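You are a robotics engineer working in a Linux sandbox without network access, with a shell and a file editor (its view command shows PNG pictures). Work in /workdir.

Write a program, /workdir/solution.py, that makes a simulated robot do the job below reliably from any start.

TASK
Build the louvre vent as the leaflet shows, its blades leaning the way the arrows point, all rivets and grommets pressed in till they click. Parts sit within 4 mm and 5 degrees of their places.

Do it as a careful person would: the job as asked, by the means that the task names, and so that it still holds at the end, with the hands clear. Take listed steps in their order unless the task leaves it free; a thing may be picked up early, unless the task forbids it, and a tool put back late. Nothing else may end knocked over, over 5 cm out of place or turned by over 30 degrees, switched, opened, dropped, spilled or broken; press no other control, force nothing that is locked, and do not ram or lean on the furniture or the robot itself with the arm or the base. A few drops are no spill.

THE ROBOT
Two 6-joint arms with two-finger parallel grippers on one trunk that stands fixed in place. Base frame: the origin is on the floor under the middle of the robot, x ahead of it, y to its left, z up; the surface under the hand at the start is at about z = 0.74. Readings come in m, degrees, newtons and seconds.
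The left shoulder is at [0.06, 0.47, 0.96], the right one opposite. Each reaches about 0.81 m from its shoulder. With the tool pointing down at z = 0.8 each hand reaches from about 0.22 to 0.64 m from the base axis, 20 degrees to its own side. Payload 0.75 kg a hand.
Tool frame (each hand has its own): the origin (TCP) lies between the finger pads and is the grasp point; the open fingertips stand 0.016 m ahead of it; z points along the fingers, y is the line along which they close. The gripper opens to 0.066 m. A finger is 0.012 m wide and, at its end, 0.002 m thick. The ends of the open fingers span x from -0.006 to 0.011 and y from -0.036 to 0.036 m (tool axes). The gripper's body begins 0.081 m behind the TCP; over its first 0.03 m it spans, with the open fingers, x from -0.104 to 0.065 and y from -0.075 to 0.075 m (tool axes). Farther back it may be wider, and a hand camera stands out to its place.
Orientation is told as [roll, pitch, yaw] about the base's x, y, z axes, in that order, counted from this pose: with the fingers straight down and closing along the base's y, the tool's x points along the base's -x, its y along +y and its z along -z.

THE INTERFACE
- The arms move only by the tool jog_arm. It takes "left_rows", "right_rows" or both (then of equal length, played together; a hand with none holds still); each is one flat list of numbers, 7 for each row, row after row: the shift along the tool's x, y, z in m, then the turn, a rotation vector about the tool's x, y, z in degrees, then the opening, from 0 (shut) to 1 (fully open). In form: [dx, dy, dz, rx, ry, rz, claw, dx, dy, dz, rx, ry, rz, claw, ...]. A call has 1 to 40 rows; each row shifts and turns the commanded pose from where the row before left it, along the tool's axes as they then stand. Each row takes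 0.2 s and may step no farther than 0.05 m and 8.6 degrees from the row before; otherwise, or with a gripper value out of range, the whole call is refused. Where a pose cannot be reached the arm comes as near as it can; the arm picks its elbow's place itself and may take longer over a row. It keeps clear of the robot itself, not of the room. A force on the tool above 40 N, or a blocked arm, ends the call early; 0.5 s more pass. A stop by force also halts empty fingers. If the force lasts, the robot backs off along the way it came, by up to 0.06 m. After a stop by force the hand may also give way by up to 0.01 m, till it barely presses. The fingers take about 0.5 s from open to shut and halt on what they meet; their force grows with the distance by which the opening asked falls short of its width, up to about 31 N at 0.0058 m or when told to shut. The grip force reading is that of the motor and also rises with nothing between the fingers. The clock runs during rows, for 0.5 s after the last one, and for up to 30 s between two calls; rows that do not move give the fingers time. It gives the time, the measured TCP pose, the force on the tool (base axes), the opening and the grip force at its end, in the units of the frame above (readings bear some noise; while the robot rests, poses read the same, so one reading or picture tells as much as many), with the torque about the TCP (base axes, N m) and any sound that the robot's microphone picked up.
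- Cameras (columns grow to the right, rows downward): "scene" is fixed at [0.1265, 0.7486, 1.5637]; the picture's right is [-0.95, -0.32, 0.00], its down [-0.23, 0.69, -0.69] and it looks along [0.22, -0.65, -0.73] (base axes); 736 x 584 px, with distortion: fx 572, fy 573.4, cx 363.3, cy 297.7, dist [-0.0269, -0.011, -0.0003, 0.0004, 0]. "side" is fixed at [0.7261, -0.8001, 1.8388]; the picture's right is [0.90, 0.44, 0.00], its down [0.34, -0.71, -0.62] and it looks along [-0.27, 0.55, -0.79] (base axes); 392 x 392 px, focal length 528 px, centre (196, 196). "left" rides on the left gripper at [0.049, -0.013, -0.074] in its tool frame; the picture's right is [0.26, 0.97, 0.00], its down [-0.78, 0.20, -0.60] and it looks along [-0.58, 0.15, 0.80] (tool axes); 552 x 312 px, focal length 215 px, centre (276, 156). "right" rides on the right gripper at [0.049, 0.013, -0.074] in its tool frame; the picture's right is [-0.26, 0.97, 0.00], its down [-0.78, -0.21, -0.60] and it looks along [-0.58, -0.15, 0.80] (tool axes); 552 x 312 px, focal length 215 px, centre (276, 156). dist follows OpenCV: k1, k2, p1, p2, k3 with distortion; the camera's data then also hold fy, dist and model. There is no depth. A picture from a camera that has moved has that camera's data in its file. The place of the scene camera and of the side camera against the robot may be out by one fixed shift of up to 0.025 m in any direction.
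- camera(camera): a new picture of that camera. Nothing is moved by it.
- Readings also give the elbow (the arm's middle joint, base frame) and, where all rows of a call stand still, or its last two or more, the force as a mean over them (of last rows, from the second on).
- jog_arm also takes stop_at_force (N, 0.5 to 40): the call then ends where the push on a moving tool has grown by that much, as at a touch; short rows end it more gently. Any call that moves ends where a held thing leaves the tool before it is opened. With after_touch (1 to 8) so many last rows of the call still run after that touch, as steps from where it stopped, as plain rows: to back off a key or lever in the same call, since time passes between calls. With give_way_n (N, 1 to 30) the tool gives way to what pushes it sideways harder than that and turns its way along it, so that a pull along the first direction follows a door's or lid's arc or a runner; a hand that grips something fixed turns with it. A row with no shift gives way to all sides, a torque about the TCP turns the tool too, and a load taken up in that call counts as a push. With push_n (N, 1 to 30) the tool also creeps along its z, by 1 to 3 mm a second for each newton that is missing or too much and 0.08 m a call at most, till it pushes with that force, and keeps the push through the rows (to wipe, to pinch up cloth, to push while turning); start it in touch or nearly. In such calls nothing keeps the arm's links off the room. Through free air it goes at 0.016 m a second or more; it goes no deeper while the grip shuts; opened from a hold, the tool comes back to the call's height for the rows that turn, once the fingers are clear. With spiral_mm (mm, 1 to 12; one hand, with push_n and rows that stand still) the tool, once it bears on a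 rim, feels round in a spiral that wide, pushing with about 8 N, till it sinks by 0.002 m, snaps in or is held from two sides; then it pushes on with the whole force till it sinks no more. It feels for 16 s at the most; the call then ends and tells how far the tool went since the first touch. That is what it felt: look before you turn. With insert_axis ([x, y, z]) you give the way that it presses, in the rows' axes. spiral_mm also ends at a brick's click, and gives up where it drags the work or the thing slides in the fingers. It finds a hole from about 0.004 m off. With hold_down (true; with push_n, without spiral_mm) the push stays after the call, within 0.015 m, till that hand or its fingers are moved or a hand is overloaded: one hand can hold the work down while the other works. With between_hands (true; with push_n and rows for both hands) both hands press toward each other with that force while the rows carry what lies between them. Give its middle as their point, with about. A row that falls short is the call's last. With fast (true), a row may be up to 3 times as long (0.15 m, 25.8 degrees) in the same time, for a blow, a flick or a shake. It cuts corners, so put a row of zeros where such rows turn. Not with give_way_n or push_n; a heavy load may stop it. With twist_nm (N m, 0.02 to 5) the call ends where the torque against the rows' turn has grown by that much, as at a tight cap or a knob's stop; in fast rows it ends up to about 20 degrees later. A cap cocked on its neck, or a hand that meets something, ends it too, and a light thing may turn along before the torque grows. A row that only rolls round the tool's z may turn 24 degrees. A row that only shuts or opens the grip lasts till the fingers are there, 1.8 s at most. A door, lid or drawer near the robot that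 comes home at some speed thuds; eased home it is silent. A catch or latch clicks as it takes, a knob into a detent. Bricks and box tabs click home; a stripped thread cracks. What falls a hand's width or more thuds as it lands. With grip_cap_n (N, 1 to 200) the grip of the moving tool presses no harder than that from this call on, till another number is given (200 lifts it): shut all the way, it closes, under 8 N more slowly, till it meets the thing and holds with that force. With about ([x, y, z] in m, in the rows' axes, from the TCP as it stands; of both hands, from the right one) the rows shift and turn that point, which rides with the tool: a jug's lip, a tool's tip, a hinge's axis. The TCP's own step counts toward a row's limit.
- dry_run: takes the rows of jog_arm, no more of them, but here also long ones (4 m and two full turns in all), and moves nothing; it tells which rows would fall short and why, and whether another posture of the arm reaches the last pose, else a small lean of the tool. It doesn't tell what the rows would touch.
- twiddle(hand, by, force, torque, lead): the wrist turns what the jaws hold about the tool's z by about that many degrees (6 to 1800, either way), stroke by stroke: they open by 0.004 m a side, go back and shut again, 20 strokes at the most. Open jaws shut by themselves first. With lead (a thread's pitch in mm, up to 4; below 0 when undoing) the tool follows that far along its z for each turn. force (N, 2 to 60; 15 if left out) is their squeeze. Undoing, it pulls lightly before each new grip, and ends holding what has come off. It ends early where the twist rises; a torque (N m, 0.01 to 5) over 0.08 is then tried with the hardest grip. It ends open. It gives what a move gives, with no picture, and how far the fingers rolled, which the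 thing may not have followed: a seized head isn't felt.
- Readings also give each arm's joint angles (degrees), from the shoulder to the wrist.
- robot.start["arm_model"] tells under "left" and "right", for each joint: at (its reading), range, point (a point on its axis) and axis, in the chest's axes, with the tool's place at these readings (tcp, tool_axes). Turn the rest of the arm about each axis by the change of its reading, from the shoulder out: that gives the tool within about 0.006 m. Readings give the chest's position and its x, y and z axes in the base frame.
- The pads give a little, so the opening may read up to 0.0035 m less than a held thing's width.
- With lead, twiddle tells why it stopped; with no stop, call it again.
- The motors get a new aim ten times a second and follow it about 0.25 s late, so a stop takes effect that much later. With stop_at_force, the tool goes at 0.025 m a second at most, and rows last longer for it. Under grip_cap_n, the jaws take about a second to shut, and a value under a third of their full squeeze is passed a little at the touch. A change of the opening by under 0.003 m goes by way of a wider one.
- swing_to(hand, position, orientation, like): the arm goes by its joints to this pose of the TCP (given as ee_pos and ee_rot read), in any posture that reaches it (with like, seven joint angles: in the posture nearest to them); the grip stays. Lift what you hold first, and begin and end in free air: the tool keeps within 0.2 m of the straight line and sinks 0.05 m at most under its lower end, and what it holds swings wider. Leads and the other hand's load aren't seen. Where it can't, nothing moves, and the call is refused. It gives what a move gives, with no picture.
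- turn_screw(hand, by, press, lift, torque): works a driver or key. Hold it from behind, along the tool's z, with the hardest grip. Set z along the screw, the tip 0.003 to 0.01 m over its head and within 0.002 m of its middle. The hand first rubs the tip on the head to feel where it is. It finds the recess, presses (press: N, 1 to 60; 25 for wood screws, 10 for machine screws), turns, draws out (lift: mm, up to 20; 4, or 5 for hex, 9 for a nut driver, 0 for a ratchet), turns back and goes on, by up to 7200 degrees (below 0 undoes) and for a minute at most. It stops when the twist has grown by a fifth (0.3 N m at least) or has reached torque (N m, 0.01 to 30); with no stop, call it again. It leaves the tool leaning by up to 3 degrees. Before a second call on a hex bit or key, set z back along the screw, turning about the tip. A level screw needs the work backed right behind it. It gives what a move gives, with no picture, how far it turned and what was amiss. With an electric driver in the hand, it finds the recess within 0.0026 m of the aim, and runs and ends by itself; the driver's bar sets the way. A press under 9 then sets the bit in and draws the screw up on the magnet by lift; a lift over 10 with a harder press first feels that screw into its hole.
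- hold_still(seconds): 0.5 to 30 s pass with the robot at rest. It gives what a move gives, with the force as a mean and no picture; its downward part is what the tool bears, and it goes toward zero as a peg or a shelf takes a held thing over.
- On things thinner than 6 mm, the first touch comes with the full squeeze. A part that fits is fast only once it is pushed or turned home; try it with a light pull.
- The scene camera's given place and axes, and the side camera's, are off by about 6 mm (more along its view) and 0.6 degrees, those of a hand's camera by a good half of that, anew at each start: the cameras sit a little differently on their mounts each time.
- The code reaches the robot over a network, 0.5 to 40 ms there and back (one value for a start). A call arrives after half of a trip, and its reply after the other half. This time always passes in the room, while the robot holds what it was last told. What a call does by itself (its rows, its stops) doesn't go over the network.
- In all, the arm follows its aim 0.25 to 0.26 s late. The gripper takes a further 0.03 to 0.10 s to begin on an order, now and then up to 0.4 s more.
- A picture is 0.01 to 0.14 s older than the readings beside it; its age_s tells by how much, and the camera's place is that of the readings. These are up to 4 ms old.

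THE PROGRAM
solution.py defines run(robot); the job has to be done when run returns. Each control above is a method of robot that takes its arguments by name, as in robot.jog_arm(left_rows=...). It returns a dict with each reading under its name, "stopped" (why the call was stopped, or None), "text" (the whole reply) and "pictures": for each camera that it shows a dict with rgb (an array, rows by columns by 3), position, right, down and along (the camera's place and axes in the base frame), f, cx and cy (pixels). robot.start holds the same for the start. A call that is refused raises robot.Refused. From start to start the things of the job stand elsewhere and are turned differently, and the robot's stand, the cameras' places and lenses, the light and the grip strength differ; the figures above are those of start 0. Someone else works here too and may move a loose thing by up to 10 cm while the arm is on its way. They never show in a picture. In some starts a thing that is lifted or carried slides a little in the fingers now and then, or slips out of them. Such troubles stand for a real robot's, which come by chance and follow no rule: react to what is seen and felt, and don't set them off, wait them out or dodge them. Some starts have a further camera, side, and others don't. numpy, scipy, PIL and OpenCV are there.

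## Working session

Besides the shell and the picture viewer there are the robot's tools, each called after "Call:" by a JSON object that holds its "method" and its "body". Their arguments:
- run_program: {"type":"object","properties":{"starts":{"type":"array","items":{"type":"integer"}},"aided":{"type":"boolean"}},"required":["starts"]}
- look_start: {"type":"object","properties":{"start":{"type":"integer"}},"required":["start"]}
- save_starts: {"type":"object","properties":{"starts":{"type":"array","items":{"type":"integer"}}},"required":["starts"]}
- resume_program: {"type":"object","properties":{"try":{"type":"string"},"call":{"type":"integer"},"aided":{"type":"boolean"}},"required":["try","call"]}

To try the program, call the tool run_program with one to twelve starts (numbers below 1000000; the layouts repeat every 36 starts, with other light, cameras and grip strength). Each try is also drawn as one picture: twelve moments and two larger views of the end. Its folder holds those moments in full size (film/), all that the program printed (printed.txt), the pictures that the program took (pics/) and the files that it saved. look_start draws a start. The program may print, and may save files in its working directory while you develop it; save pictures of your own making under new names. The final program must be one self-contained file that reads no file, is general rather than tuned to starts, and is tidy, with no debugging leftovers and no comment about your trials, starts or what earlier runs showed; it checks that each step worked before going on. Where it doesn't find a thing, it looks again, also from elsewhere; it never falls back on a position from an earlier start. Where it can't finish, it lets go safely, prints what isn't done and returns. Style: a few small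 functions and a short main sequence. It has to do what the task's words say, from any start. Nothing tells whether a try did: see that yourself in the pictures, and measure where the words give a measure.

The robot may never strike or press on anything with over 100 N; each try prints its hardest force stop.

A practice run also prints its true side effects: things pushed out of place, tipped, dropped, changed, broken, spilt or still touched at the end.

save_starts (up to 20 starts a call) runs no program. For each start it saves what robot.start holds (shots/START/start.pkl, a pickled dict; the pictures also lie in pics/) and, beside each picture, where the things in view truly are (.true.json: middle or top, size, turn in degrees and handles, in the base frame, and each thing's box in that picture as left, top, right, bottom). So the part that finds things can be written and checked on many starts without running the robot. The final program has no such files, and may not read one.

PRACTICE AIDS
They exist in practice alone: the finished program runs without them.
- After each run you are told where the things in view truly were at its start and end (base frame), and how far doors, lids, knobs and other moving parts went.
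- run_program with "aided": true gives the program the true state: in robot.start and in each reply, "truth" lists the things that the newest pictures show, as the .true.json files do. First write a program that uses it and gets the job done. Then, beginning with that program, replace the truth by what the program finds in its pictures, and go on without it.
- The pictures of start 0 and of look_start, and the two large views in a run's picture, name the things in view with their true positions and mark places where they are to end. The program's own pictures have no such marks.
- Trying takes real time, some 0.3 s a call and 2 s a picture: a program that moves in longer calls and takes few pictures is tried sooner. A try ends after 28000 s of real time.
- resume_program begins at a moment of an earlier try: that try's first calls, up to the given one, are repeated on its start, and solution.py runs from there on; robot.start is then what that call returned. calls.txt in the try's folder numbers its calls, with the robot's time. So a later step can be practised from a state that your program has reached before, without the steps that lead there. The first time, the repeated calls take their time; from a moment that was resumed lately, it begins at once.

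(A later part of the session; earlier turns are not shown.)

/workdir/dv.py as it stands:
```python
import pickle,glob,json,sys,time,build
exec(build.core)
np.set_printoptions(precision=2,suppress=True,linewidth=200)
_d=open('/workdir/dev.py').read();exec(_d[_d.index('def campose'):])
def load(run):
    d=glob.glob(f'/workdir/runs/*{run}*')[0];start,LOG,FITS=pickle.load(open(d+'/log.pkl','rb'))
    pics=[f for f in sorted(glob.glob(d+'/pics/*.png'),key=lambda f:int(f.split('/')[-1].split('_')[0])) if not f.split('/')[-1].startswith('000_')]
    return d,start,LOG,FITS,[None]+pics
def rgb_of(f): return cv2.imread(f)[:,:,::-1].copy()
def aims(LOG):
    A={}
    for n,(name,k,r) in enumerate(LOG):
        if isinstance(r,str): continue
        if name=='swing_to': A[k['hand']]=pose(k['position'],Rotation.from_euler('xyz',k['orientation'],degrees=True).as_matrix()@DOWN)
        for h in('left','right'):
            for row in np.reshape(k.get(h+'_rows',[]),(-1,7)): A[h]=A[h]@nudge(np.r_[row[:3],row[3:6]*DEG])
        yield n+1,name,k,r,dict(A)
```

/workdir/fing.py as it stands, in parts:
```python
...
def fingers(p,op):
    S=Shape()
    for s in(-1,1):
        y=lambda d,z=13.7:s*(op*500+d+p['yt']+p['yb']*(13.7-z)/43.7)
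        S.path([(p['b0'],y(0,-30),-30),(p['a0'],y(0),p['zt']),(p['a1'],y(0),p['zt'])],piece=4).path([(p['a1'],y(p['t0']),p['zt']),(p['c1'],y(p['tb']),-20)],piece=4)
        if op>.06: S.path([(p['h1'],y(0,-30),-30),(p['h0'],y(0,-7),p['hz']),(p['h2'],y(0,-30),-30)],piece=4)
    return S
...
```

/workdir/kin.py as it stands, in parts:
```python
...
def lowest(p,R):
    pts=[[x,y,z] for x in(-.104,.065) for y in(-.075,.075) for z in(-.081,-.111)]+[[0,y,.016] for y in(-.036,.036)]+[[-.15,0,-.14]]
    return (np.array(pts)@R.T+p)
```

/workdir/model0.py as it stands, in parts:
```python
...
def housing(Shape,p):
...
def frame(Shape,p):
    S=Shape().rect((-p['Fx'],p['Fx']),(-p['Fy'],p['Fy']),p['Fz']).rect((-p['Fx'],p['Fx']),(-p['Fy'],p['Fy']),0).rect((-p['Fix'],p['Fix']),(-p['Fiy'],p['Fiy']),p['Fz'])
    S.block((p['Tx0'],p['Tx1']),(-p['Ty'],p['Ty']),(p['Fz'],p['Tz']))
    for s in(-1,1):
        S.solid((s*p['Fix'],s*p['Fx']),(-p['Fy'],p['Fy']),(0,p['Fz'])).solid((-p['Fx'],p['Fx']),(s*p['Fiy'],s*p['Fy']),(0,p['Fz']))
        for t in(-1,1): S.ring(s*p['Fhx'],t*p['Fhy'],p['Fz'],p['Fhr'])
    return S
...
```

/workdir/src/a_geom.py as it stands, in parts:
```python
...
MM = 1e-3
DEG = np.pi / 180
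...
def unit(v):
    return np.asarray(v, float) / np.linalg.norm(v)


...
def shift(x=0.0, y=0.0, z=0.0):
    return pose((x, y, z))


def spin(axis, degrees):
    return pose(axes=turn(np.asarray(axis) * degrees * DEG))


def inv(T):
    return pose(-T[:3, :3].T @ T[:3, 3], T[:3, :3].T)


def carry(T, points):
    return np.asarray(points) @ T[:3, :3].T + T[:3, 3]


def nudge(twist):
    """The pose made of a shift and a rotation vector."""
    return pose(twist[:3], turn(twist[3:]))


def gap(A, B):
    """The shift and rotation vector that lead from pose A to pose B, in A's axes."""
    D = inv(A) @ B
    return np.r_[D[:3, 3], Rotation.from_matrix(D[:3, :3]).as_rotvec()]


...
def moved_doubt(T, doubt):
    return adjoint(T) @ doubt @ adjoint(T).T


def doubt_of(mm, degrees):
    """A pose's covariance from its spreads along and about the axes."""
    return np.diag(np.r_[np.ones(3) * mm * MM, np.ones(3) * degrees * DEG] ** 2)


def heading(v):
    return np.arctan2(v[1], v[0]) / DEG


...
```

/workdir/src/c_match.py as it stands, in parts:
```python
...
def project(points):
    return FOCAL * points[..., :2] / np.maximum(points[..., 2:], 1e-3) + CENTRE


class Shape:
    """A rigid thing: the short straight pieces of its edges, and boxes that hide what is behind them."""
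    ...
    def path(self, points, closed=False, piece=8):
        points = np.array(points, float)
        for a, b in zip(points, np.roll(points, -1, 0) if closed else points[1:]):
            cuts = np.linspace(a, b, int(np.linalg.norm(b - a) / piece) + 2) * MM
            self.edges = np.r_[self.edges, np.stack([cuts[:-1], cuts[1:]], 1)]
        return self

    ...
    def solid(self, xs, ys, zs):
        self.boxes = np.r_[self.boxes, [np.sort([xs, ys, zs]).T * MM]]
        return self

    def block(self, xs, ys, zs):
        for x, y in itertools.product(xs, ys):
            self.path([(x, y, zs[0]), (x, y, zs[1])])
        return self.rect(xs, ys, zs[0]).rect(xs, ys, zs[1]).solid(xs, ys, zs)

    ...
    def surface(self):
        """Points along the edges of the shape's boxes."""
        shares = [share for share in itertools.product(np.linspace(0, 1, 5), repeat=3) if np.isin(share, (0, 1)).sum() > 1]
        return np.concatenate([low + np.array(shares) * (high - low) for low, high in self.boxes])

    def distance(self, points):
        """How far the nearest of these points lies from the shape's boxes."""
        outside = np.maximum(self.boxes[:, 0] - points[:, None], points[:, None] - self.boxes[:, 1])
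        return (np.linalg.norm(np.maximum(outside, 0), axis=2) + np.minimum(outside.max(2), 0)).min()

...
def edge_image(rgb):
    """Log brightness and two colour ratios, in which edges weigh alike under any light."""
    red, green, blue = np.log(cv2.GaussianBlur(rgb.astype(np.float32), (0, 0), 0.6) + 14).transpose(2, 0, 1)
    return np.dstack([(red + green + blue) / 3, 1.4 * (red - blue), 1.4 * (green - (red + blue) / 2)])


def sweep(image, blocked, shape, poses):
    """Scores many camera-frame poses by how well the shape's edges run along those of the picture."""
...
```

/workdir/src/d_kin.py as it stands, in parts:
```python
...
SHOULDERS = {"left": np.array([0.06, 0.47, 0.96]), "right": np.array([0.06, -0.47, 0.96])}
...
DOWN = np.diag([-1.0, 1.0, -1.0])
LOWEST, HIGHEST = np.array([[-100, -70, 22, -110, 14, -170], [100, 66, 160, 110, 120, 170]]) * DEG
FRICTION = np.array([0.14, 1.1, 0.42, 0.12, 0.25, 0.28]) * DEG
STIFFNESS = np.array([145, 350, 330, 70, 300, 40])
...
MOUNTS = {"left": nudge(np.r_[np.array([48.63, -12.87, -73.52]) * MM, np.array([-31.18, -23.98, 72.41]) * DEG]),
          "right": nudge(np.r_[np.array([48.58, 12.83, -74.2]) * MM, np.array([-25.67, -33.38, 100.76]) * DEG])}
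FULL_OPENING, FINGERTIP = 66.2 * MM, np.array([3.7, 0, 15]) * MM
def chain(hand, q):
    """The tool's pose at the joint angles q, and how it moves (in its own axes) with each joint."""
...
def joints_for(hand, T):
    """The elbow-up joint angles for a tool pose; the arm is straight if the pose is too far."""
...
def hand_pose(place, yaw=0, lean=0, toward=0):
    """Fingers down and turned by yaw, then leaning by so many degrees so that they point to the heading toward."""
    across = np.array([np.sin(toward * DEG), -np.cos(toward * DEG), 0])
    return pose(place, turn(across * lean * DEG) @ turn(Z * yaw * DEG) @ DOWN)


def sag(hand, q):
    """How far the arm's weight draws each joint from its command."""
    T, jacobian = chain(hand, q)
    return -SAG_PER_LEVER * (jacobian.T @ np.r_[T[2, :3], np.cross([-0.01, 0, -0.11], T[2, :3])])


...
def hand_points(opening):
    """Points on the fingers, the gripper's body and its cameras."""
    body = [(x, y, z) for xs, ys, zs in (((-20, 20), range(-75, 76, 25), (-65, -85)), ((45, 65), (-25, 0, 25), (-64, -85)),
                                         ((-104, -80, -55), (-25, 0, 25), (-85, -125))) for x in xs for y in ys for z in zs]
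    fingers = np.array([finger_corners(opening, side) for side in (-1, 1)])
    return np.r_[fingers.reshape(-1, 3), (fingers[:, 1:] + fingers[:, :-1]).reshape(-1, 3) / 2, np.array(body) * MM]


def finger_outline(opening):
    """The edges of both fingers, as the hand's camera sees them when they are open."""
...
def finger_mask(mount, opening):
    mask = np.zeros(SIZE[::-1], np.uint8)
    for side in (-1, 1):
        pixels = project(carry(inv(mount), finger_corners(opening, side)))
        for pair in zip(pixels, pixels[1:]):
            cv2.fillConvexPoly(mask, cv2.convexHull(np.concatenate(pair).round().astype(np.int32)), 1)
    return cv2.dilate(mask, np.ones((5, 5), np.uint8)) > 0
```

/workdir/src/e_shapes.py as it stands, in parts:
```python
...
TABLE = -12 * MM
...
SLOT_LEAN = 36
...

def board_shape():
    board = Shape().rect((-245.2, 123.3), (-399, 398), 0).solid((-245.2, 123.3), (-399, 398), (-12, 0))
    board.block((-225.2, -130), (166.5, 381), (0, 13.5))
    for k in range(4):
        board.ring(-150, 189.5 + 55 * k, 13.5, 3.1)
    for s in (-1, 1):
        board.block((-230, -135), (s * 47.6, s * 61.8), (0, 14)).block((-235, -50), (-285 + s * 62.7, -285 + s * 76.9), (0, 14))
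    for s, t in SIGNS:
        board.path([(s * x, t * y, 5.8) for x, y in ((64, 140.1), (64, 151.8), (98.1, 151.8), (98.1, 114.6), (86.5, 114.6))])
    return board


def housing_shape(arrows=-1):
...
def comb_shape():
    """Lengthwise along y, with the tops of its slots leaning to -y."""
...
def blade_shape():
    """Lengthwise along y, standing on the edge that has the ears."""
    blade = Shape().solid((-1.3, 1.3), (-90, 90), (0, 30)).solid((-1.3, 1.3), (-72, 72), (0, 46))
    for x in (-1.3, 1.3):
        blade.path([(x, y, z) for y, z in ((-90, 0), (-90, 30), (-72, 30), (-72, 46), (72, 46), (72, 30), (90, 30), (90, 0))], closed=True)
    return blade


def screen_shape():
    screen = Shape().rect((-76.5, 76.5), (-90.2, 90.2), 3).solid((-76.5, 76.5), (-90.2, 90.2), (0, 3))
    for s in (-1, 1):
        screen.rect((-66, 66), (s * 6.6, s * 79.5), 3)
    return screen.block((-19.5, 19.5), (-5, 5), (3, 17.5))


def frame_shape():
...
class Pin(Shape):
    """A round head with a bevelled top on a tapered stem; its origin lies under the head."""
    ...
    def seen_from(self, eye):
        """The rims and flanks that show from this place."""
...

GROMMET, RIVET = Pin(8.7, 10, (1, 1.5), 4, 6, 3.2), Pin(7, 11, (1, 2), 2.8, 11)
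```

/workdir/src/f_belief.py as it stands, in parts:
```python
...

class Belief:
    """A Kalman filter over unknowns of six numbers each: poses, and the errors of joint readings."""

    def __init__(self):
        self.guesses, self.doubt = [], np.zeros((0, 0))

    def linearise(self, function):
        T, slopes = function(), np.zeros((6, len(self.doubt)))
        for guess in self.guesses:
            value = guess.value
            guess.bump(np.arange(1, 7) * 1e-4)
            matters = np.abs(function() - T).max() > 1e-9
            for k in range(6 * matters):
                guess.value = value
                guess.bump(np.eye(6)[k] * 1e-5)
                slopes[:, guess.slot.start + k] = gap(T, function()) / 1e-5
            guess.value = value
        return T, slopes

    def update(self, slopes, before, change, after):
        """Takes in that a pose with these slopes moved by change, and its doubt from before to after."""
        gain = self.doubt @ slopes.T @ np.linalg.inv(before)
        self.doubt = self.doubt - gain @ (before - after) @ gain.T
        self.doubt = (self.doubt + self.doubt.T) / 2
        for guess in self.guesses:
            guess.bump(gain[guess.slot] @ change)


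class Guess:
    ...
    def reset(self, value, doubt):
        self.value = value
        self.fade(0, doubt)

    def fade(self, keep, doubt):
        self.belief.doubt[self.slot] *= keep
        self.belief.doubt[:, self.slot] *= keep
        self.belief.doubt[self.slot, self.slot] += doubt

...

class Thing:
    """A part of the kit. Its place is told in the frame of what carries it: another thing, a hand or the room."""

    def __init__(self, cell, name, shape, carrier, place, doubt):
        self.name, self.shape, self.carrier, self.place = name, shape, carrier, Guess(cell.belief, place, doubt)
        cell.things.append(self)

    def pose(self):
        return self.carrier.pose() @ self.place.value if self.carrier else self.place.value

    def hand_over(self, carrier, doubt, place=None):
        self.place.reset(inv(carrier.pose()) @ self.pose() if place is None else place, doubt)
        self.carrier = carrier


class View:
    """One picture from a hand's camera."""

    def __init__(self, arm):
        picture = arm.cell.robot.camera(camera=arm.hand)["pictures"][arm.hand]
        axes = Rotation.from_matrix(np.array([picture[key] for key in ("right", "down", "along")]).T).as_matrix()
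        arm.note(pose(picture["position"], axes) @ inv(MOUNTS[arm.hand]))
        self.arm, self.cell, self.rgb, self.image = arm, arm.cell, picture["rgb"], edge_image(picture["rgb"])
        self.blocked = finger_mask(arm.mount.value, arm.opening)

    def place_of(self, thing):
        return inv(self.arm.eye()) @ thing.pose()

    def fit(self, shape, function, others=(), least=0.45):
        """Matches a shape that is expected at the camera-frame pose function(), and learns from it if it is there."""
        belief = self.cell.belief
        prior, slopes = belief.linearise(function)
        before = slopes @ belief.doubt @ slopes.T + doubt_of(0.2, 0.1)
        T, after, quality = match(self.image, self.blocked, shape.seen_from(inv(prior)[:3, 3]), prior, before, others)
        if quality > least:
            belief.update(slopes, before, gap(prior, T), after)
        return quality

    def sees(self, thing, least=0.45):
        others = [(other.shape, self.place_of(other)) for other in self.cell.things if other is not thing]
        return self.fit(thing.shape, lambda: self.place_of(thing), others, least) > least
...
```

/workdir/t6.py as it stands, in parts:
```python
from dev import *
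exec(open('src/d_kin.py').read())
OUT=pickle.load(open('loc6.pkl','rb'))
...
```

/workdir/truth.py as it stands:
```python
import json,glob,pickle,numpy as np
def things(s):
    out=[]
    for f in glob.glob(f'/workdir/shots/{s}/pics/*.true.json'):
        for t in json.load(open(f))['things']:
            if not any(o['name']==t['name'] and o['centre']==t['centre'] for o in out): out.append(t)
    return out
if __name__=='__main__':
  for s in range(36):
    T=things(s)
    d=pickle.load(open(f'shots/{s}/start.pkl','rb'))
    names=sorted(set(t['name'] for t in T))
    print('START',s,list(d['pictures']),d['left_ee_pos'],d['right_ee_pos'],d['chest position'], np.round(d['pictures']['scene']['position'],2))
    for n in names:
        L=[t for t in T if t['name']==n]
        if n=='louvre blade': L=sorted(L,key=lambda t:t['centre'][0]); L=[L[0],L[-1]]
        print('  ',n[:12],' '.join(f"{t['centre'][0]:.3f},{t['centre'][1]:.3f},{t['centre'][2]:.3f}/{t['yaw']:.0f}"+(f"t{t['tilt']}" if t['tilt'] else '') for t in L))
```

```bash
cd /workdir && python3 - <<'E'
import re
s=open('src/e_shapes.py').read()
s=s.replace("GROMMET, RIVET = Pin(8.7, 10, (1, 1.5), 4, 6, 3.2), Pin(7, 11, (1, 2), 2.8, 11)\n","").rstrip()+"\n"
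i=s.index('TABLE = ');j=s.index('def board_shape')
s=s[:i]+'''TABLE, PLATE, SLOT_LEAN = -12, 13.3, 36


def at(x, y, z):
    return shift(x * MM, y * MM, z * MM)


def robot_shape():
    """The robot's platform with the arms' feet, in the base frame."""
    robot = Shape().solid((-200, 190), (-650, 650), (760, 835))
    for s in (-1, 1):
        robot.solid((-40, 150), (s * 380, s * 560), (835, 1000))
    return robot


def table_shape():
    """The table, the leaflet that leans on it and room for whatever else lies there, round the board's first place."""
    table = Shape().solid((-270, 500), (-900, 900), (-50, TABLE))
    for step in range(8):
        table.solid((168 + 23 * step, 450), (-310, 150), (TABLE, 30 + 40 * step))
    return table.solid((200, 450), (-900, 900), (TABLE, 50)).solid((-270, 500), (-900, -415), (TABLE, 40))


'''+s[j:]
s=s.replace("board.block((-225.2, -130), (166.5, 381), (0, 13.5))","board.block((-225.2, -130), (166.5, 381), (0, PLATE))").replace("189.5 + 55 * k, 13.5, 3.1","189.5 + 55 * k, PLATE, 3.1")
s=s.replace("""(98.1, 114.6), (86.5, 114.6))])
""","""(98.1, 114.6), (86.5, 114.6))])
        board.solid((s * 64, s * 98.1), (t * 140.1, t * 151.8), (0, 5.8)).solid((s * 86.5, s * 98.1), (t * 114.6, t * 151.8), (0, 5.8))
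""")
open('src/e_shapes.py','w').write(s)

s=open('src/d_kin.py').read()
s=s.replace("FRICTION = np.array([0.14, 1.1, 0.42, 0.12, 0.25, 0.28]) * DEG","FRICTION = np.array([0.13, 1.0, 0.4, 0.12, 0.22, 0.25]) * DEG")
s=s.replace("""    return np.r_[fingers.reshape(-1, 3), (fingers[:, 1:] + fingers[:, :-1]).reshape(-1, 3) / 2, np.array(body) * MM]""",
"""    between = [fingers[:, :-1] + np.diff(fingers, axis=1) * share for share in np.arange(4) / 4]
    return np.r_[np.reshape(between, (-1, 3)), np.array(body) * MM]""")
open('src/d_kin.py','w').write(s)

s=open('src/f_belief.py').read()
i=s.index('class Thing:')
s=s[:i]+'''class Thing:
    """Something with a shape. Its place is told in the frame of what carries it: another thing, a hand or the room."""

    def __init__(self, cell, name, shape, carrier, place, doubt):
        self.name, self.shape, self.carrier, self.place = name, shape, carrier, Guess(cell.belief, place, doubt)
        cell.things.append(self)

    def pose(self):
        return self.carrier.pose() @ self.place.value if self.carrier else self.place.value

    def hand_over(self, carrier, doubt, place=None):
        self.place.reset(inv(carrier.pose()) @ self.pose() if place is None else place, doubt)
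        self.carrier = carrier

    def loosen(self, mm, degrees):
        self.place.fade(1, doubt_of(mm, degrees))


class View:
    """One picture from a hand's camera."""

    def __init__(self, arm):
        picture = arm.cell.robot.camera(camera=arm.hand)["pictures"][arm.hand]
        axes = Rotation.from_matrix(np.array([picture[key] for key in ("right", "down", "along")]).T).as_matrix()
        arm.note(pose(picture["position"], axes) @ inv(MOUNTS[arm.hand]))
        self.arm, self.cell, self.image = arm, arm.cell, edge_image(picture["rgb"])
        self.blocked = finger_mask(arm.mount.value, arm.opening)

    def place_of(self, thing):
        return inv(self.arm.eye()) @ thing.pose()

    def others(self, thing):
        return [(other.shape, self.place_of(other)) for other in self.cell.things if other is not thing and len(other.shape.edges)]

    def match(self, shape, prior, doubt, others=()):
        return match(self.image, self.blocked, shape.seen_from(inv(prior)[:3, 3]), prior, doubt, others)

    def fit(self, shape, function, others=()):
        """Matches a shape that is expected at the camera-frame pose function(), and learns from it if it is there."""
        belief = self.cell.belief
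        prior, slopes = belief.linearise(function)
        before = slopes @ belief.doubt @ slopes.T + doubt_of(0.2, 0.1)
        T, after, quality = self.match(shape, prior, before, others)
        if quality > SEEN:
            belief.update(slopes, before, gap(prior, T), after)
        return quality

    def sees(self, thing):
        return self.fit(thing.shape, lambda: self.place_of(thing), self.others(thing)) > SEEN

    def best_of(self, shape, poses, doubt, others=()):
        """The quality and the fitted pose of the best of some poses in the room."""
        fits = [self.match(shape, inv(self.arm.eye()) @ T, doubt, others) for T in poses]
        return max(((quality, self.arm.eye() @ T) for T, _, quality in fits), key=lambda fit: fit[0], default=(0, None))

    def likeliest(self, shape, poses, count):
        """A few unlike ones out of very many poses in the room."""
        order, chosen = np.argsort(-sweep(self.image, self.blocked, shape, inv(self.arm.eye()) @ poses)), []
        while len(order) and len(chosen) < count:
            chosen.append(poses[order[0]])
            order = order[np.abs(poses[order] - chosen[-1])[:, :3].reshape(-1, 12) @ np.tile([0.05, 0.05, 0.05, 1], 3) > 0.02]
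        return chosen

    def blobs(self, tint, least):
        """Points just over the board's plane where something small has more of this tint than what is round it, strongest first."""
        xs, ys = np.meshgrid(np.arange(-0.3, 0.25, 0.002), np.arange(-0.44, 0.6, 0.002))
        points = carry(self.cell.board.pose(), np.dstack([xs, ys, np.full_like(xs, 0.008)]))
        pixels = project(carry(inv(self.arm.eye()), points)).astype(np.float32)
        tone = cv2.remap(self.image @ np.float32(tint), pixels, None, cv2.INTER_LINEAR, borderMode=cv2.BORDER_REPLICATE)
        tone, unseen = cv2.GaussianBlur(tone, (0, 0), 1.7), cv2.remap(self.blocked.view(np.uint8), pixels, None, cv2.INTER_NEAREST, borderValue=1)
        around = np.sort([np.roll(tone, (round(10 * np.sin(a)), round(10 * np.cos(a))), (0, 1)) for a in np.arange(10) * np.pi / 5], 0)
        score = np.where(unseen | (tone < least), 0, tone - around[-3])
        peaks = (score > 0.55) & (score == cv2.dilate(score, np.ones((13, 13))))
        return points[peaks][np.argsort(-(score + tone)[peaks])]


def flat_places(middle, reach, yaws, step=0.006):
    """A grid of poses round the pose middle, shifted and turned in the level plane."""
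    shifts = [shift(x, y) for x in np.arange(-reach[0], reach[0] + 1e-6, step) for y in np.arange(-reach[1], reach[1] + 1e-6, step)]
    turned = [pose(middle[:3, 3], turn(Z * yaw * DEG) @ middle[:3, :3]) for yaw in yaws]
    return (np.array(shifts)[:, None] @ np.array(turned)).reshape(-1, 4, 4)
'''
s=s.replace("class Belief:","SEEN, FOUND = 0.47, 0.55\n\n\nclass Belief:")
open('src/f_belief.py','w').write(s)
E
cat > src/g_arm.py <<'E'


# ---------------------------------------------------------------- moving an arm

class Trouble(Exception):
    """A step did not go as it should."""


def raised(T, mm):
    return shift(z=mm * MM) @ T


class Arm:
    def __init__(self, cell, hand):
        self.cell, self.hand, self.side = cell, hand, 1 if hand == "left" else -1
        self.claw, self.q, self.aim, self.held, self.view, self.parked = 1.0, None, None, None, None, False
        self.bias, self.friction = np.zeros(6), FRICTION
        self.offsets = Guess(cell.belief, np.zeros(6), np.diag((np.array([1.2, 0.6, 0.8, 3, 1.5, 1.8]) * DEG) ** 2))
        self.flex = Guess(cell.belief, np.zeros(6), doubt_of(0.8, 0.2))
        self.mount = Guess(cell.belief, MOUNTS[hand], doubt_of(3, 0.35))
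        self.read(cell.robot.start)

    def read(self, reply):
        axes = Rotation.from_euler("xyz", reply[self.hand + "_ee_rot"], degrees=True).as_matrix() @ DOWN
        self.note(pose(reply[self.hand + "_ee_pos"], axes))
        self.opening, self.force = reply[self.hand + "_opening"], np.array(reply[self.hand + "_wrist_force"])

    def note(self, T):
        """Takes a reading of the tool's pose. What was learnt of the arm's flex fades as its posture changes."""
        q = joints_for(self.hand, T)
        keep = 1 if self.q is None else np.exp(-np.abs(q - self.q) @ [2, 2, 1.5, 1, 1, 0.7])
        self.q, self.flex.value = q, self.flex.value * keep
        self.flex.fade(keep, (1 - keep ** 2) * doubt_of(0.8, 0.2))

    def pose(self, q=None):
        """Where the tool truly is when the joints read q."""
        return chain(self.hand, (self.q if q is None else q) + self.offsets.value)[0] @ nudge(self.flex.value)

    def eye(self):
        return self.pose() @ self.mount.value

    def joints(self, T):
        return joints_for(self.hand, T @ inv(nudge(self.flex.value))) - self.offsets.value

    def margin(self, T):
        """Degrees that the joints have to spare at this pose."""
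        q = self.joints(T)
        return np.minimum(q - LOWEST, HIGHEST - q).min() / DEG

    def room(self, T, opening=None, ignore=()):
        """The gap in mm between the hand, with what it holds, and everything else."""
        points = hand_points(self.opening if opening is None else opening)
        if self.held and self.held not in ignore:
            points = np.r_[points, carry(self.held.place.value, self.held.shape.surface())]
        return self.cell.clearance(carry(T, points), ignore) / MM

    def command(self, q):
        return chain(self.hand, np.clip(q - sag(self.hand, q), LOWEST - 4 * DEG, HIGHEST + 3.7 * DEG))[0]

    def swing(self, q):
        """Goes to these joint readings through free air, and so makes the commanded pose known."""
        T = self.command(q)
        self.cell.take(self.cell.robot.swing_to(hand=self.hand, position=T[:3, 3].tolist(), like=np.insert(q / DEG, 2, 0).tolist(),
                                                orientation=Rotation.from_matrix(T[:3, :3] @ DOWN).as_euler("xyz", degrees=True).tolist()))
        self.aim, self.adrift = T, False

    def send(self, aims):
        """Plays commanded poses, one a row."""
        rows = []
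        for T in aims:
            step = gap(self.aim, T)
            for left in range(int(max(np.linalg.norm(step[:3]) / 0.047, np.linalg.norm(step[3:]) / DEG / 8.4)) + 1, 0, -1):
                step = gap(self.aim, T) / left
                rows.append([*step[:3], *step[3:] / DEG, self.claw])
                self.aim = self.aim @ nudge(step)
        for first in range(0, len(rows), 40):
            reply = self.cell.take(self.cell.robot.jog_arm(**{self.hand + "_rows": np.ravel(rows[first:first + 40]).tolist()}))
            if reply["stopped"] or "short by" in reply["text"]:
                self.aim, self.adrift = chain(self.hand, self.q)[0], True
                raise Trouble(f"the {self.hand} arm was stopped")

    def follow(self, path, push=None):
        """Runs through joint readings, leading each joint by its friction and by what the push (N) needs.

        Without a push the way is free, so the arm learns its friction from where it ends, and then rests."""
        T, jacobian = chain(self.hand, self.q)
        effort = 0 if push is None else jacobian[:3].T @ (push @ T[:3, :3]) / STIFFNESS
        ways = np.clip((np.diff([self.q, *path], axis=0) + effort) / (0.05 * DEG), -1, 1)
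        aims = [self.command(q + effort + self.bias + self.friction * way) for q, way in zip(path, ways)]
        self.send(aims + [aims[-1]] + (push is None) * [aims[-1], self.command(path[-1] + self.bias)])
        if push is None:
            miss = np.clip(path[-1] - self.q, -0.4 * DEG, 0.4 * DEG) * [0.25, 0.3, 0.25, 0.1, 0.2, 0.1]
            self.bias = np.clip(self.bias + miss, -0.7 * DEG, 0.7 * DEG)
            self.friction = np.clip(self.friction + miss * ways[-1], 0.5 * FRICTION, 1.5 * FRICTION)

    def line(self, start, end, speed):
        way = gap(start, end)
        count = int(max(np.linalg.norm(way[:3]), np.linalg.norm(way[3:]) / 4) / (0.2 * speed)) + 1
        return [np.clip(self.joints(start @ nudge(way * share)), LOWEST - 3 * DEG, HIGHEST + 2 * DEG) for share in np.arange(1, count + 1) / count]

    def glide(self, T, speed=0.06, push=None):
        self.follow(self.line(self.pose(), T, speed), push)

    def relax(self):
        self.send([self.command(self.q + self.bias)])

    def error(self, T):
        """How far the fingertips are from a pose, in mm; the height counts less."""
        way = carry(T, FINGERTIP) - carry(self.pose(), FINGERTIP)
        return max(np.linalg.norm(way * [1, 1, 0.6]), 0.06 * np.linalg.norm(gap(self.pose(), T)[3:])) / MM

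    def settle(self, T, within, tries=6):
        """Corrects the pose in free air till it is within so many mm."""
        for attempt in range(tries):
            if self.error(T) < within * (1 + attempt / 8):
                break
            self.glide(T)

    def move(self, T):
        """Goes up, across and down to a pose, as low as is safe."""
        start = self.pose()
        for height in max(start[2, 3], T[2, 3]) + np.arange(0, 0.2, 0.02):
            ends = [shift(z=height - end[2, 3]) @ end for end in (start, T)]
            first, last = [np.clip(self.joints(end), LOWEST, HIGHEST) for end in ends]
            count = int(np.abs((last - first) / DEG / [3, 3, 5, 7, 7, 7.5]).max() * 1.2) + 1
            across = [first + (last - first) * share for share in np.interp(np.arange(1, count + 1) / count, (0, 0.15, 0.85, 1), (0, 0.08, 0.92, 1))]
            if all(self.room(self.pose(q)) > 15 for q in across):
                break
        if self.adrift:
            self.glide(ends[0])
            self.swing(first)
        self.bias = self.bias * [0, 0.7, 0.3, 0, 0, 0]
        self.follow(self.line(self.pose(), ends[0], 0.1) + across + self.line(ends[1], T, 0.1))

    def park(self):
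        if not self.parked:
            self.move(hand_pose((0.34, self.side * 0.42, 0.98), -self.side * 10, 10))
        self.parked = True

    def travel(self, T):
        for arm in self.cell.arms:
            if arm is not self:
                arm.park()
        self.parked = False
        self.move(T)

    def grip(self, width):
        self.claw = float(np.clip(width * MM / FULL_OPENING, 0, 1))
        self.send([self.aim] * 3)

    def look(self, *things):
        """Takes a picture and finds the camera's place by the fixed things. Tells whether these things are where they are thought to be."""
        self.view = View(self)
        for landmark in sorted(self.cell.landmarks, key=lambda thing: np.linalg.norm(self.view.place_of(thing)[:3, 3])):
            self.view.sees(landmark)
        return all([self.view.sees(thing) for thing in things])
E
cat > src/h_cell.py <<'E'


# ---------------------------------------------------------------- the parts and the work place

def grasp_at(point, lean=0, yaw=0, beyond=0):
    """The tool's pose in a part's frame: its fingertips lie so far beyond the point, leaning about their closing line."""
    return hand_pose(np.array(point) * MM, yaw) @ spin(Y, -lean) @ pose(Z * beyond * MM - FINGERTIP)


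def edge_grasps(spots, lowest, leans, yaw=0):
    """Grasps, each with a cost, that keep the fingertips' lower corner at the height lowest."""
    return [(grasp_at((x, y, lowest + 5 * abs(np.sin(lean * DEG))), lean, yaw), cost + abs(lean - 8) / 10)
            for x, y, cost in spots for lean in leans]


def head_grasps(pin):
    """Grasps of a pin's head from above, from the side and from below."""
    for lean in (0, 10, 20, 30, 40, 50, 60, 70, 120, 130, 135, 140):
        up = 1.8 + 5 * np.sin(lean * DEG) + 2.5 * abs(np.cos(lean * DEG))
        for sign in (1, -1):
            yield grasp_at((0, 0, up if lean < 90 else pin.height - up), sign * lean, beyond=2.5), abs(min(lean, 50) - 12) / 10 + (sign < 0)


class Kind:
    """What all parts of one sort share: shape, width between the pads, grasps, and how many turns about z leave them alike."""

    def __init__(self, name, shape, width, grasps, turns, tint=None):
        self.name, self.shape, self.width, self.grasps, self.tint = name, shape, width, list(grasps), tint
        self.turns = [spin(Z, 360 * k / turns) for k in range(turns)]


GROMMET_SHAPE, RIVET_SHAPE = Pin(8.8, 9.5, (0.75, 1.8), 4, 6.5, 3.4), Pin(7.2, 10, (0.8, 2.2), 2.8, 12)
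GROMMET = Kind("grommet", GROMMET_SHAPE, 18, head_grasps(GROMMET_SHAPE), 24, ((-1, 0, 0), -4.4))
RIVET = Kind("rivet", RIVET_SHAPE, 15, head_grasps(RIVET_SHAPE), 24, ((0, -1, 0), 0.3))
SCREEN = Kind("screen", screen_shape(), 10, edge_grasps(((0, 0, 0), (-8, 0, 1)), 7, (0, 10, 15, 20)), 2)
COMB = Kind("comb", comb_shape(), 11, edge_grasps(((0, -7, 0), (0, -31, 2)), 39, (0, 10, 20, 30, 40), 90), 1)
BLADE = Kind("blade", blade_shape(), 3, edge_grasps(((0, 0, 0), (0, -15, 0.3), (0, -30, 1)), 37, (0, 10, 20, 30), 90), 2)
FRAME = Kind("frame", frame_shape(), 24, [*edge_grasps([(x, y, -x / 24) for x in (-12, -36, -60) for y in (86, -86)], 4, (0, 10, 20, 30, 40)),
                                          *edge_grasps([(x, y, 1 - x / 24) for x in (-12, -36, -60) for y in (86, -86)], 4, (0, -15, -30), 180)], 1)


class Part(Thing):
    def __init__(self, cell, kind, place, doubt):
        super().__init__(cell, kind.name, kind.shape, cell.board, place, doubt)
        self.kind = kind


class Seat:
    """A place for a part. It is entered over depth mm; the fingers let go early mm short of it; a snap seat is pressed."""

    def __init__(self, carrier, place, depth=0, early=0, snaps=False, cost=0):
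        self.carrier, self.place, self.depth, self.early, self.snaps, self.cost = carrier, place, depth, early, snaps, cost

    def way(self):
        """The direction that leads out of the seat."""
        way = (self.carrier.pose() @ self.place)[:3, 2]
        return way if way[2] > 0.5 else Z

    def pose(self, out=0):
        return pose(self.way() * out * MM) @ self.carrier.pose() @ self.place


class Cell:
    def __init__(self, robot):
        self.robot, self.belief, self.things, self.snaps = robot, Belief(), [], 0
        self.arms = Arm(self, "left"), Arm(self, "right")
        Thing(self, "robot", robot_shape(), None, np.eye(4), np.zeros((6, 6)))
        self.board = Thing(self, "board", board_shape(), None, shift(0.57, -0.02, 0.752), doubt_of([100, 100, 4], [0.1, 0.1, 5]))
        self.housing = Thing(self, "housing", housing_shape(), self.board, np.eye(4), doubt_of([0.6, 0.6, 0.1], [0.02, 0.02, 0.3]))
        self.landmarks = [self.housing, self.board]
        self.grommets = [Part(self, GROMMET, at(-205, 189.5 + 55 * k, PLATE - 0.5), doubt_of([0.8, 0.8, 0.5], 0.5)) for k in range(4)]
        self.screen = Part(self, SCREEN, at(42, -285.5, 0), doubt_of([3, 3, 0.2], [0.1, 0.1, 1]))
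        self.combs = [Part(self, COMB, at(x, -0.5, 0), doubt_of([0.6, 2, 0.2], [0.1, 0.7, 0.3])) for x in (-155, -210)]
        self.blades = [Part(self, BLADE, at(-65 - 31 * k, -285.5, 0), doubt_of([0.6, 2, 0.2], [0.1, 1.5, 0.3])) for k in range(6)]
        self.frame = Part(self, FRAME, at(20, 300, -200), doubt_of(1, 1))
        self.rivets = [Part(self, RIVET, at(-100, 250, -200), doubt_of(1, 1)) for _ in range(4)]

    def clearance(self, points, ignore=()):
        things = [thing for thing in self.things if thing not in ignore and thing.carrier not in self.arms]
        return min(thing.shape.distance(carry(inv(thing.pose()), points)) for thing in things)

    def take(self, reply):
        for arm in self.arms:
            arm.read(reply)
        self.snaps += "snap" in reply["text"] or "click" in reply["text"]
        return reply
E
rm src/i_hold.py
cat > src/i_find.py <<'E'


# ---------------------------------------------------------------- finding things

def look_at(cell, point, distance, slant=0):
    """Brings the nearer hand's camera over a point, slanting by at least so many degrees, and takes a picture."""
    arm = min(cell.arms, key=lambda arm: np.linalg.norm(point - SHOULDERS[arm.hand]) - 0.03 * arm.side)
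    toward, spot = heading(point - SHOULDERS[arm.hand]), MOUNTS[arm.hand][:3, 3] + distance * unit([-0.25, 0, 1])
    poses = [hand_pose(point, toward, lean, toward) @ pose(-spot * far) for far in (1, 1.3) for lean in range(slant - 14, 55, 7)]
    arm.claw = 1.0
    arm.travel(max(poses, key=lambda T: min(arm.margin(T), arm.room(T, FULL_OPENING) - 15, 5)))
    arm.look()
    return arm.view


def calibrate(arm):
    """Takes up a known pose and learns the camera's place on the hand from the fingers."""
    arm.swing(joints_for(arm.hand, hand_pose((0.36, arm.side * 0.17, 1.04), 0, 15)))
    view = View(arm)
    view.blocked[:] = False
    view.fit(finger_outline(arm.opening), lambda: inv(arm.mount.value))


def find_housing(cell):
    """Finds the housing, and with it the board, its racks and the table."""
    places = flat_places(cell.board.pose(), (0.15, 0.2), range(-12, 13, 4))
    for (x, y), arm in itertools.product(((0.42, 0.1), (0.5, 0.15), (0.38, 0)), cell.arms):
        arm.travel(hand_pose((x, arm.side * y, 1.02), -arm.side * 20, 22, -arm.side * 40))
        view = View(arm)
        quality, T = view.best_of(cell.housing.shape, view.likeliest(cell.housing.shape, places, 6), doubt_of([10, 10, 8], 3))
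        if quality > FOUND:
            cell.board.place.reset(pose((*T[:2, 3], 0.752), turn(Z * heading(T[:3, 0]) * DEG)), doubt_of([25, 25, 3], [0.1, 0.1, 4]))
            if view.sees(cell.housing) and view.sees(cell.board):
                return Thing(cell, "table", table_shape(), None, cell.board.pose(), np.zeros((6, 6)))
    raise Trouble("the housing was not found")


def rest_poses(cell, pin, eye, point):
    """How a pin may stand or lie on something, if its head is seen along the ray from the eye through the point."""
    half, board = pin.shape.height / 2, cell.board.pose()
    stances = [(np.eye(4), pin.shape.stem + half), (spin(X, 180), half)]
    stances += [(spin(Z, yaw) @ spin(Y, 90), pin.shape.radius) for yaw in range(0, 360, 20)]
    for level, (stance, height) in itertools.product((TABLE, 0, 8, PLATE), stances):
        head = eye + (point - eye) * (board[2, 3] + (level + height) * MM - eye[2]) / (point - eye)[2]
        foot = head - Z * height * MM
        if cell.clearance(np.array([foot - 2 * MM * Z]), [pin]) < 3 * MM and cell.clearance(np.array([foot + 4 * MM * Z]), [pin]) > 0:
            yield pose(head) @ stance @ at(0, 0, -half)


def level_doubt(T, mm, degrees):
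    """The doubt of a part at the pose T, told along and about the room's axes."""
    return moved_doubt(pose(axes=T[:3, :3].T), doubt_of(mm, degrees))


def strays(view, pin):
    """Blobs of a pin's tint that no other pin accounts for."""
    eye = view.arm.eye()[:3, 3]
    known = [carry(other.pose(), Z * 5 * MM) - eye for other in view.cell.things if other.shape is pin.shape and other is not pin]
    return [point for point in view.blobs(*pin.kind.tint)
            if all(np.linalg.norm(np.cross(unit(point - eye), other)) > 11 * MM or other[2] < -0.45 for other in known)]


def identify(cell, pin, point):
    """Has a close look at a blob, and takes it for the pin if it has its shape."""
    view = look_at(cell, point, 0.14, 25)
    near = [blob for blob in strays(view, pin) if np.linalg.norm(blob - point) < 0.03]
    if not near:
        return False
    point, others = min(near, key=lambda blob: np.linalg.norm(blob - point)), view.others(pin)
    fits = [view.best_of(pin.shape, [T], level_doubt(T, [2, 2, 0.5], [0.5, 0.5, 7]), others) for T in rest_poses(cell, pin, view.arm.eye()[:3, 3], point)]
    quality, T = max(fits, key=lambda fit: fit[0], default=(0, None))
    if quality > FOUND:
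        pin.hand_over(cell.board, level_doubt(T, [2, 2, 0.5], [0.5, 0.5, 5]), inv(cell.board.pose()) @ T)
    return quality > FOUND and view.sees(pin)


def spot_flat(view, part, point):
    """Looks in one picture for a part that lies flat, turned any way, near a point."""
    board = view.cell.board
    poses = view.likeliest(part.shape, flat_places(pose((*point[:2], board.pose()[2, 3])), (0.12, 0.12), range(0, 180, 4)), 3)
    doubt = doubt_of([5, 5, 3], [2, 2, 3])
    quality, T = view.best_of(part.shape, [T @ spin(Z, yaw) for T in poses for yaw in (0, 90, 180, 270)], doubt, view.others(part))
    if quality > FOUND:
        part.hand_over(board, doubt, inv(board.pose()) @ T)
    return quality > FOUND and view.sees(part)


def seek(cell, *parts):
    """Finds parts of one kind, looking first where they were expected and then all over the work place."""
    missing, first = list(parts), parts[0].pose()[:3, 3] * [1, 1, 0] + Z * cell.board.pose()[2, 3]
    points = carry(cell.board.pose(), [(x, y, 0) for x in (-0.19, -0.05, 0.1) for y in (-0.3, 0, 0.2, 0.42)])
    for part in parts:
        part.hand_over(cell.board, doubt_of(1, 1), inv(cell.board.pose()) @ pose(first - 0.2 * Z))
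    for point in [first, *sorted(points, key=lambda point: np.linalg.norm(point - first))]:
        view = look_at(cell, point, 0.36)
        if parts[0].kind.tint:
            for blob in strays(view, missing[0])[:6]:
                if missing and identify(cell, missing[0], blob):
                    missing.pop(0)
        elif spot_flat(view, missing[0], point):
            missing.pop(0)
        if not missing:
            return
    raise Trouble(f"a {parts[0].name} was not found")
E
cat > src/j_hold.py <<'E'


# ---------------------------------------------------------------- choosing a grasp

GAPE, NEVER = 10, 1000


def strain(arm, T):
    """What it costs the joints to take a pose and to come to it from above."""
    if T[2, 2] > -0.3:
        return NEVER
    margin = min(arm.margin(T), arm.margin(raised(T, 30)))
    return NEVER if margin < 0 else max(0, 12 - margin) / 2 + abs(arm.joints(T)[5]) / 2 + 5 * abs(T[2, 1])


def easiest(arm, poses, opening, ignore):
    """The cost and the number of the best of some poses for the hand."""
    costs, best = [strain(arm, T) for T in poses], (NEVER, 0)
    for k in np.argsort(costs):
        if costs[k] >= best[0]:
            break
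        room = arm.room(raised(poses[k], 3), opening * MM, ignore)
        best = min(best, (costs[k] + max(0, 4 - room) * 2 if room > 1 else NEVER, k))
    return best


def plan(cell, part, start, seats):
    """The cheapest way to take a part from the pose start to one of the seats with one grasp: cost, arm, grasp, seat and turn."""
    kind, best = part.kind, (NEVER, None, None, None, None)
    for (grasp, cost), arm in itertools.product(sorted(kind.grasps, key=lambda grasp: grasp[1]), cell.arms):
        if cost >= best[0]:
            break
        taking, first = easiest(arm, [start @ T @ grasp for T in kind.turns], kind.width + GAPE, [part])
        for seat in seats if cost + taking < best[0] else ():
            goal = seat.pose(seat.early)
            placing, last = easiest(arm, [goal @ T @ grasp for T in kind.turns], kind.width + 4, [part])
            if cost + taking + placing + seat.cost < best[0]:
                best = (cost + taking + placing + seat.cost, arm, kind.turns[first] @ grasp, seat, kind.turns[last] @ inv(kind.turns[first]))
    return best


def rests(cell, part):
    """Free places where a part can be set down to be taken anew."""
    board, shape = cell.board, part.shape
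    if part.kind is SCREEN:
        return [Seat(board, at(-186, 0, 46.5))]
    if part.kind is FRAME:
        return [Seat(board, at(10, 275, 0) @ spin(Z, yaw)) for yaw in (0, 90, -90)]
    if not part.kind.tint:
        return []
    spots = [at(-180, 125, 0), at(-180, -130, 0), at(-100, 190, 0)]
    if part.pose()[2, 2] < -0.5:
        seats = [Seat(board, spot @ at(0, 0, shape.radius) @ spin(Z, yaw) @ spin(Y, 90)) for spot in spots for yaw in range(0, 360, 90)]
    else:
        seats = [Seat(board, spot @ at(0, 0, shape.stem), cost=2 if part.kind is GROMMET else 8) for spot in spots] + holes(cell) * (part.kind is RIVET)
    return free(cell, part, seats)


def holes(cell):
    """The rivets' holes in the kit's plate."""
    return [Seat(cell.board, at(-150, 189.5 + 55 * k, PLATE), RIVET_SHAPE.stem) for k in range(4)]


def free(cell, part, seats):
    others = [thing.pose()[:3, 3] for thing in cell.things if thing is not part]
    return [seat for seat in seats if np.linalg.norm(others - seat.pose()[:3, 3], axis=1).min() > 0.025]


def next_move(cell, part, seats):
    """Plans the move to a seat or, where that is much easier, to a resting place on the way."""
    best = direct = plan(cell, part, part.pose(), seats)
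    for rest in rests(cell, part) if direct[0] > 12 else ():
        first = plan(cell, part, part.pose(), [rest])
        if first[0] + 5 < best[0]:
            second = plan(cell, part, rest.pose(), seats)
            best = min(best, (first[0] + min(second[0], 100) + 5, *first[1:]), key=lambda move: move[0])
    if best[0] >= NEVER:
        raise Trouble(f"no hand can bring the {part.name} to its place")
    return best[1:]


# ---------------------------------------------------------------- picking up and putting down

def reach_for(arm, thing, grasp, width):
    """Brings the open fingers round a thing, steering by the hand's camera."""
    arm.claw = (width + GAPE) * MM / FULL_OPENING
    arm.travel(raised(thing.pose() @ grasp, 45))
    for height, within in ((18, 1.5), (0, 1.0)):
        if not arm.look(thing):
            raise Trouble(f"the {thing.name} is not where it was")
        arm.settle(raised(thing.pose() @ grasp, 18), 2.5 if height else 1.5)
    arm.glide(thing.pose() @ grasp, 0.03)
    arm.settle(thing.pose() @ grasp, 1.0, 4)


def pick(arm, part, grasp):
    reach_for(arm, part, grasp, part.kind.width)
    arm.grip(0)
    place = inv(arm.pose()) @ part.pose()
    part.hand_over(arm, moved_doubt(inv(place) @ pose(FINGERTIP), doubt_of([1, 0.8, 1], [1.5, 1.5, 1])), place)
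    arm.held = part
    if abs(arm.opening / MM - part.kind.width + 1.5) > 2.5:
        raise Trouble(f"the {part.name} was not gripped")
    arm.glide(raised(arm.pose(), 20), 0.04)


def check_hold(arm):
    """Looks how the held part sits in the fingers, where it may have slid."""
    part, centre = arm.held, inv(arm.held.place.value) @ pose(FINGERTIP)
    part.place.fade(1, moved_doubt(centre, doubt_of([0.4, 0.05, 0.4], [0.2, 0.7, 0.1])))
    if not arm.look(part):
        part.place.fade(1, moved_doubt(centre, doubt_of([3, 0.3, 3], [1, 6, 1])))
        if not arm.view.sees(part):
            raise Trouble(f"the {part.name} is not seen in the hand")


def enter(arm, seat, tool):
    """Lines the held part up over its seat and lowers it in. Where it lands on the rim it is lifted and tried again."""
    for offset in ((0, 0), (0, 0), (0.8, 0), (-0.8, 0), (0, 0.8), (0, -0.8)):
        aside = pose(seat.pose()[:3, :2] @ offset * MM)
        arm.settle(tool(seat.depth + 4), 2)
        check_hold(arm)
        arm.settle(aside @ tool(seat.depth + 3), 0.8)
        for out in sorted({max(seat.depth - 6, seat.early), seat.early}, reverse=True):
            arm.glide(aside @ tool(out), 0.02, push=np.zeros(3))
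            if (arm.pose() - tool(out))[:3, 3] @ seat.way() > 2.8 * MM:
                break
        else:
            return
        arm.glide(tool(seat.depth + 4), 0.03)
    raise Trouble(f"the {arm.held.name} does not go in")


def press(arm, tool, snaps):
    """Pushes the held pin home, harder and harder, till it is heard to snap."""
    for force in (5, 10, 15, 20, 26):
        if arm.cell.snaps > snaps:
            return
        arm.glide(tool(0), push=-Z * force)
    if arm.cell.snaps == snaps:
        raise Trouble(f"the {arm.held.name} does not click")


def put(arm, seat, turn):
    part, snaps = arm.held, arm.cell.snaps

    def tool(out):
        return seat.pose(out) @ turn @ inv(part.place.value)

    arm.travel(tool(seat.depth + 22))
    check_hold(arm)
    enter(arm, seat, tool)
    if seat.snaps:
        press(arm, tool, snaps)
    arm.relax()
    arm.grip(part.kind.width + 5)
    arm.held = None
    part.hand_over(seat.carrier, doubt_of([1, 1, 1 + seat.early / 4], [1, 1, 0.7]), seat.place @ turn)
    arm.cell.housing.loosen([0.3, 0.3, 0], [0, 0, 0.15])
    arm.glide(pose(seat.way() * 25 * MM) @ arm.pose())
    arm.claw = 1.0
    arm.glide(raised(arm.pose(), 15))
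    miss = gap(seat.pose() @ turn, part.pose()) if arm.look(part) else np.ones(6)
    miss = gap(seat.pose() @ turn, part.pose()) if miss[0] < 1 else miss
    if np.linalg.norm(miss[:3]) > 3 * MM or np.linalg.norm(miss[3:]) > 3.5 * DEG:
        raise Trouble(f"the {part.name} does not sit in its place")


def bring(cell, part, seats):
    """Brings a part to one of the seats, by way of resting places if need be."""
    for _ in range(4):
        arm, grasp, seat, turn = next_move(cell, part, seats)
        pick(arm, part, grasp)
        put(arm, seat, turn)
        if seat in seats:
            return
    raise Trouble(f"the {part.name} could not be brought to its place")


# ---------------------------------------------------------------- sliding the board

RAIL, SWERVE = 14, 0.85


def pull(arm, way):
    """Moves the gripped board along a level way, learning the force that it takes."""
    start, push, count = arm.pose(), 14 * unit(way), int(np.linalg.norm(way) / 0.008) + 1
    for share in np.r_[np.arange(1, count + 1) / count, 1]:
        goal = pose(way * share) @ start
        arm.glide(goal, 0.04, push)
        push = np.clip(push + 800 * (goal - arm.pose())[:3, 3], [-26, -10, -4], [26, 10, 4])
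    arm.relax()
    return (arm.pose() - start)[:3, 3]


def slide_board(cell, goal):
    """Slides the board by the rails of its comb rack. Each rail turns it a little, so they are used by turns."""
    board = cell.board
    for _ in range(8):
        way, askew = (goal - board.pose())[:3, 3] * [1, 1, 0], gap(board.pose(), goal)[5]
        if abs(way[0]) < 0.004:
            return
        side = -1 if askew * way[0] > 0 else 1
        length = min(abs(way[0]), (abs(way[0]) + abs(askew) / SWERVE) / 2 + 0.004, 0.07)
        grasps = [grasp for grasp, _ in edge_grasps([(-183, side * 54.7, 0)], 4, (0, 10, 20))]
        leg = np.array([np.sign(way[0]) * length, np.clip(way[1], -0.05 * length, 0.05 * length), 0])
        cost, arm, grasp = min(((sum(easiest(arm, [pose(leg * share) @ board.pose() @ grasp], RAIL * MM, cell.things * share)[0] if not share
                                     else strain(arm, pose(leg) @ board.pose() @ grasp) for share in (0, 1)), arm, grasp)
                                for arm in cell.arms for grasp in grasps), key=lambda choice: choice[0])
        if cost >= NEVER:
            raise Trouble("no hand can slide the board")
        reach_for(arm, board, grasp, RAIL)
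        arm.grip(0)
        moved, hold = pull(arm, leg), pose(grasp[:3, 3])
        arm.grip(RAIL + GAPE)
        board.place.reset(pose(moved) @ board.pose() @ hold @ spin(Z, -side * SWERVE * moved[0] / DEG) @ inv(hold),
                          moved_doubt(hold, doubt_of([3, 3, 1], [0.1, 0.1, 1.2])))
        arm.glide(raised(arm.pose(), 60))
        look_at(cell, carry(board.pose(), -0.08 * X), 0.3)
    raise Trouble("the board does not slide")
E
cat > src/k_main.py <<'E'


# ---------------------------------------------------------------- the job

WORKING_DISTANCE = 0.465


def gather_rivets(cell):
    """Stands the loose rivets in the plate's holes, where they ride safely with the board."""
    seek(cell, cell.frame)
    seek(cell, *cell.rivets)
    for rivet in cell.rivets:
        bring(cell, rivet, free(cell, rivet, holes(cell)))


def fit_grommets(cell):
    for grommet, (x, y) in zip(cell.grommets, ((1, -1), (-1, -1), (1, 1), (-1, 1))):
        bring(cell, grommet, [Seat(cell.housing, at(x * 55, y * 122.3, 8), GROMMET_SHAPE.stem, snaps=True)])


def fit_screen(cell):
    bring(cell, cell.screen, [Seat(cell.housing, at(0, 0, 4), 56, 1)])


def fit_combs(cell):
    for comb, side in zip(cell.combs, (-1, 1)):
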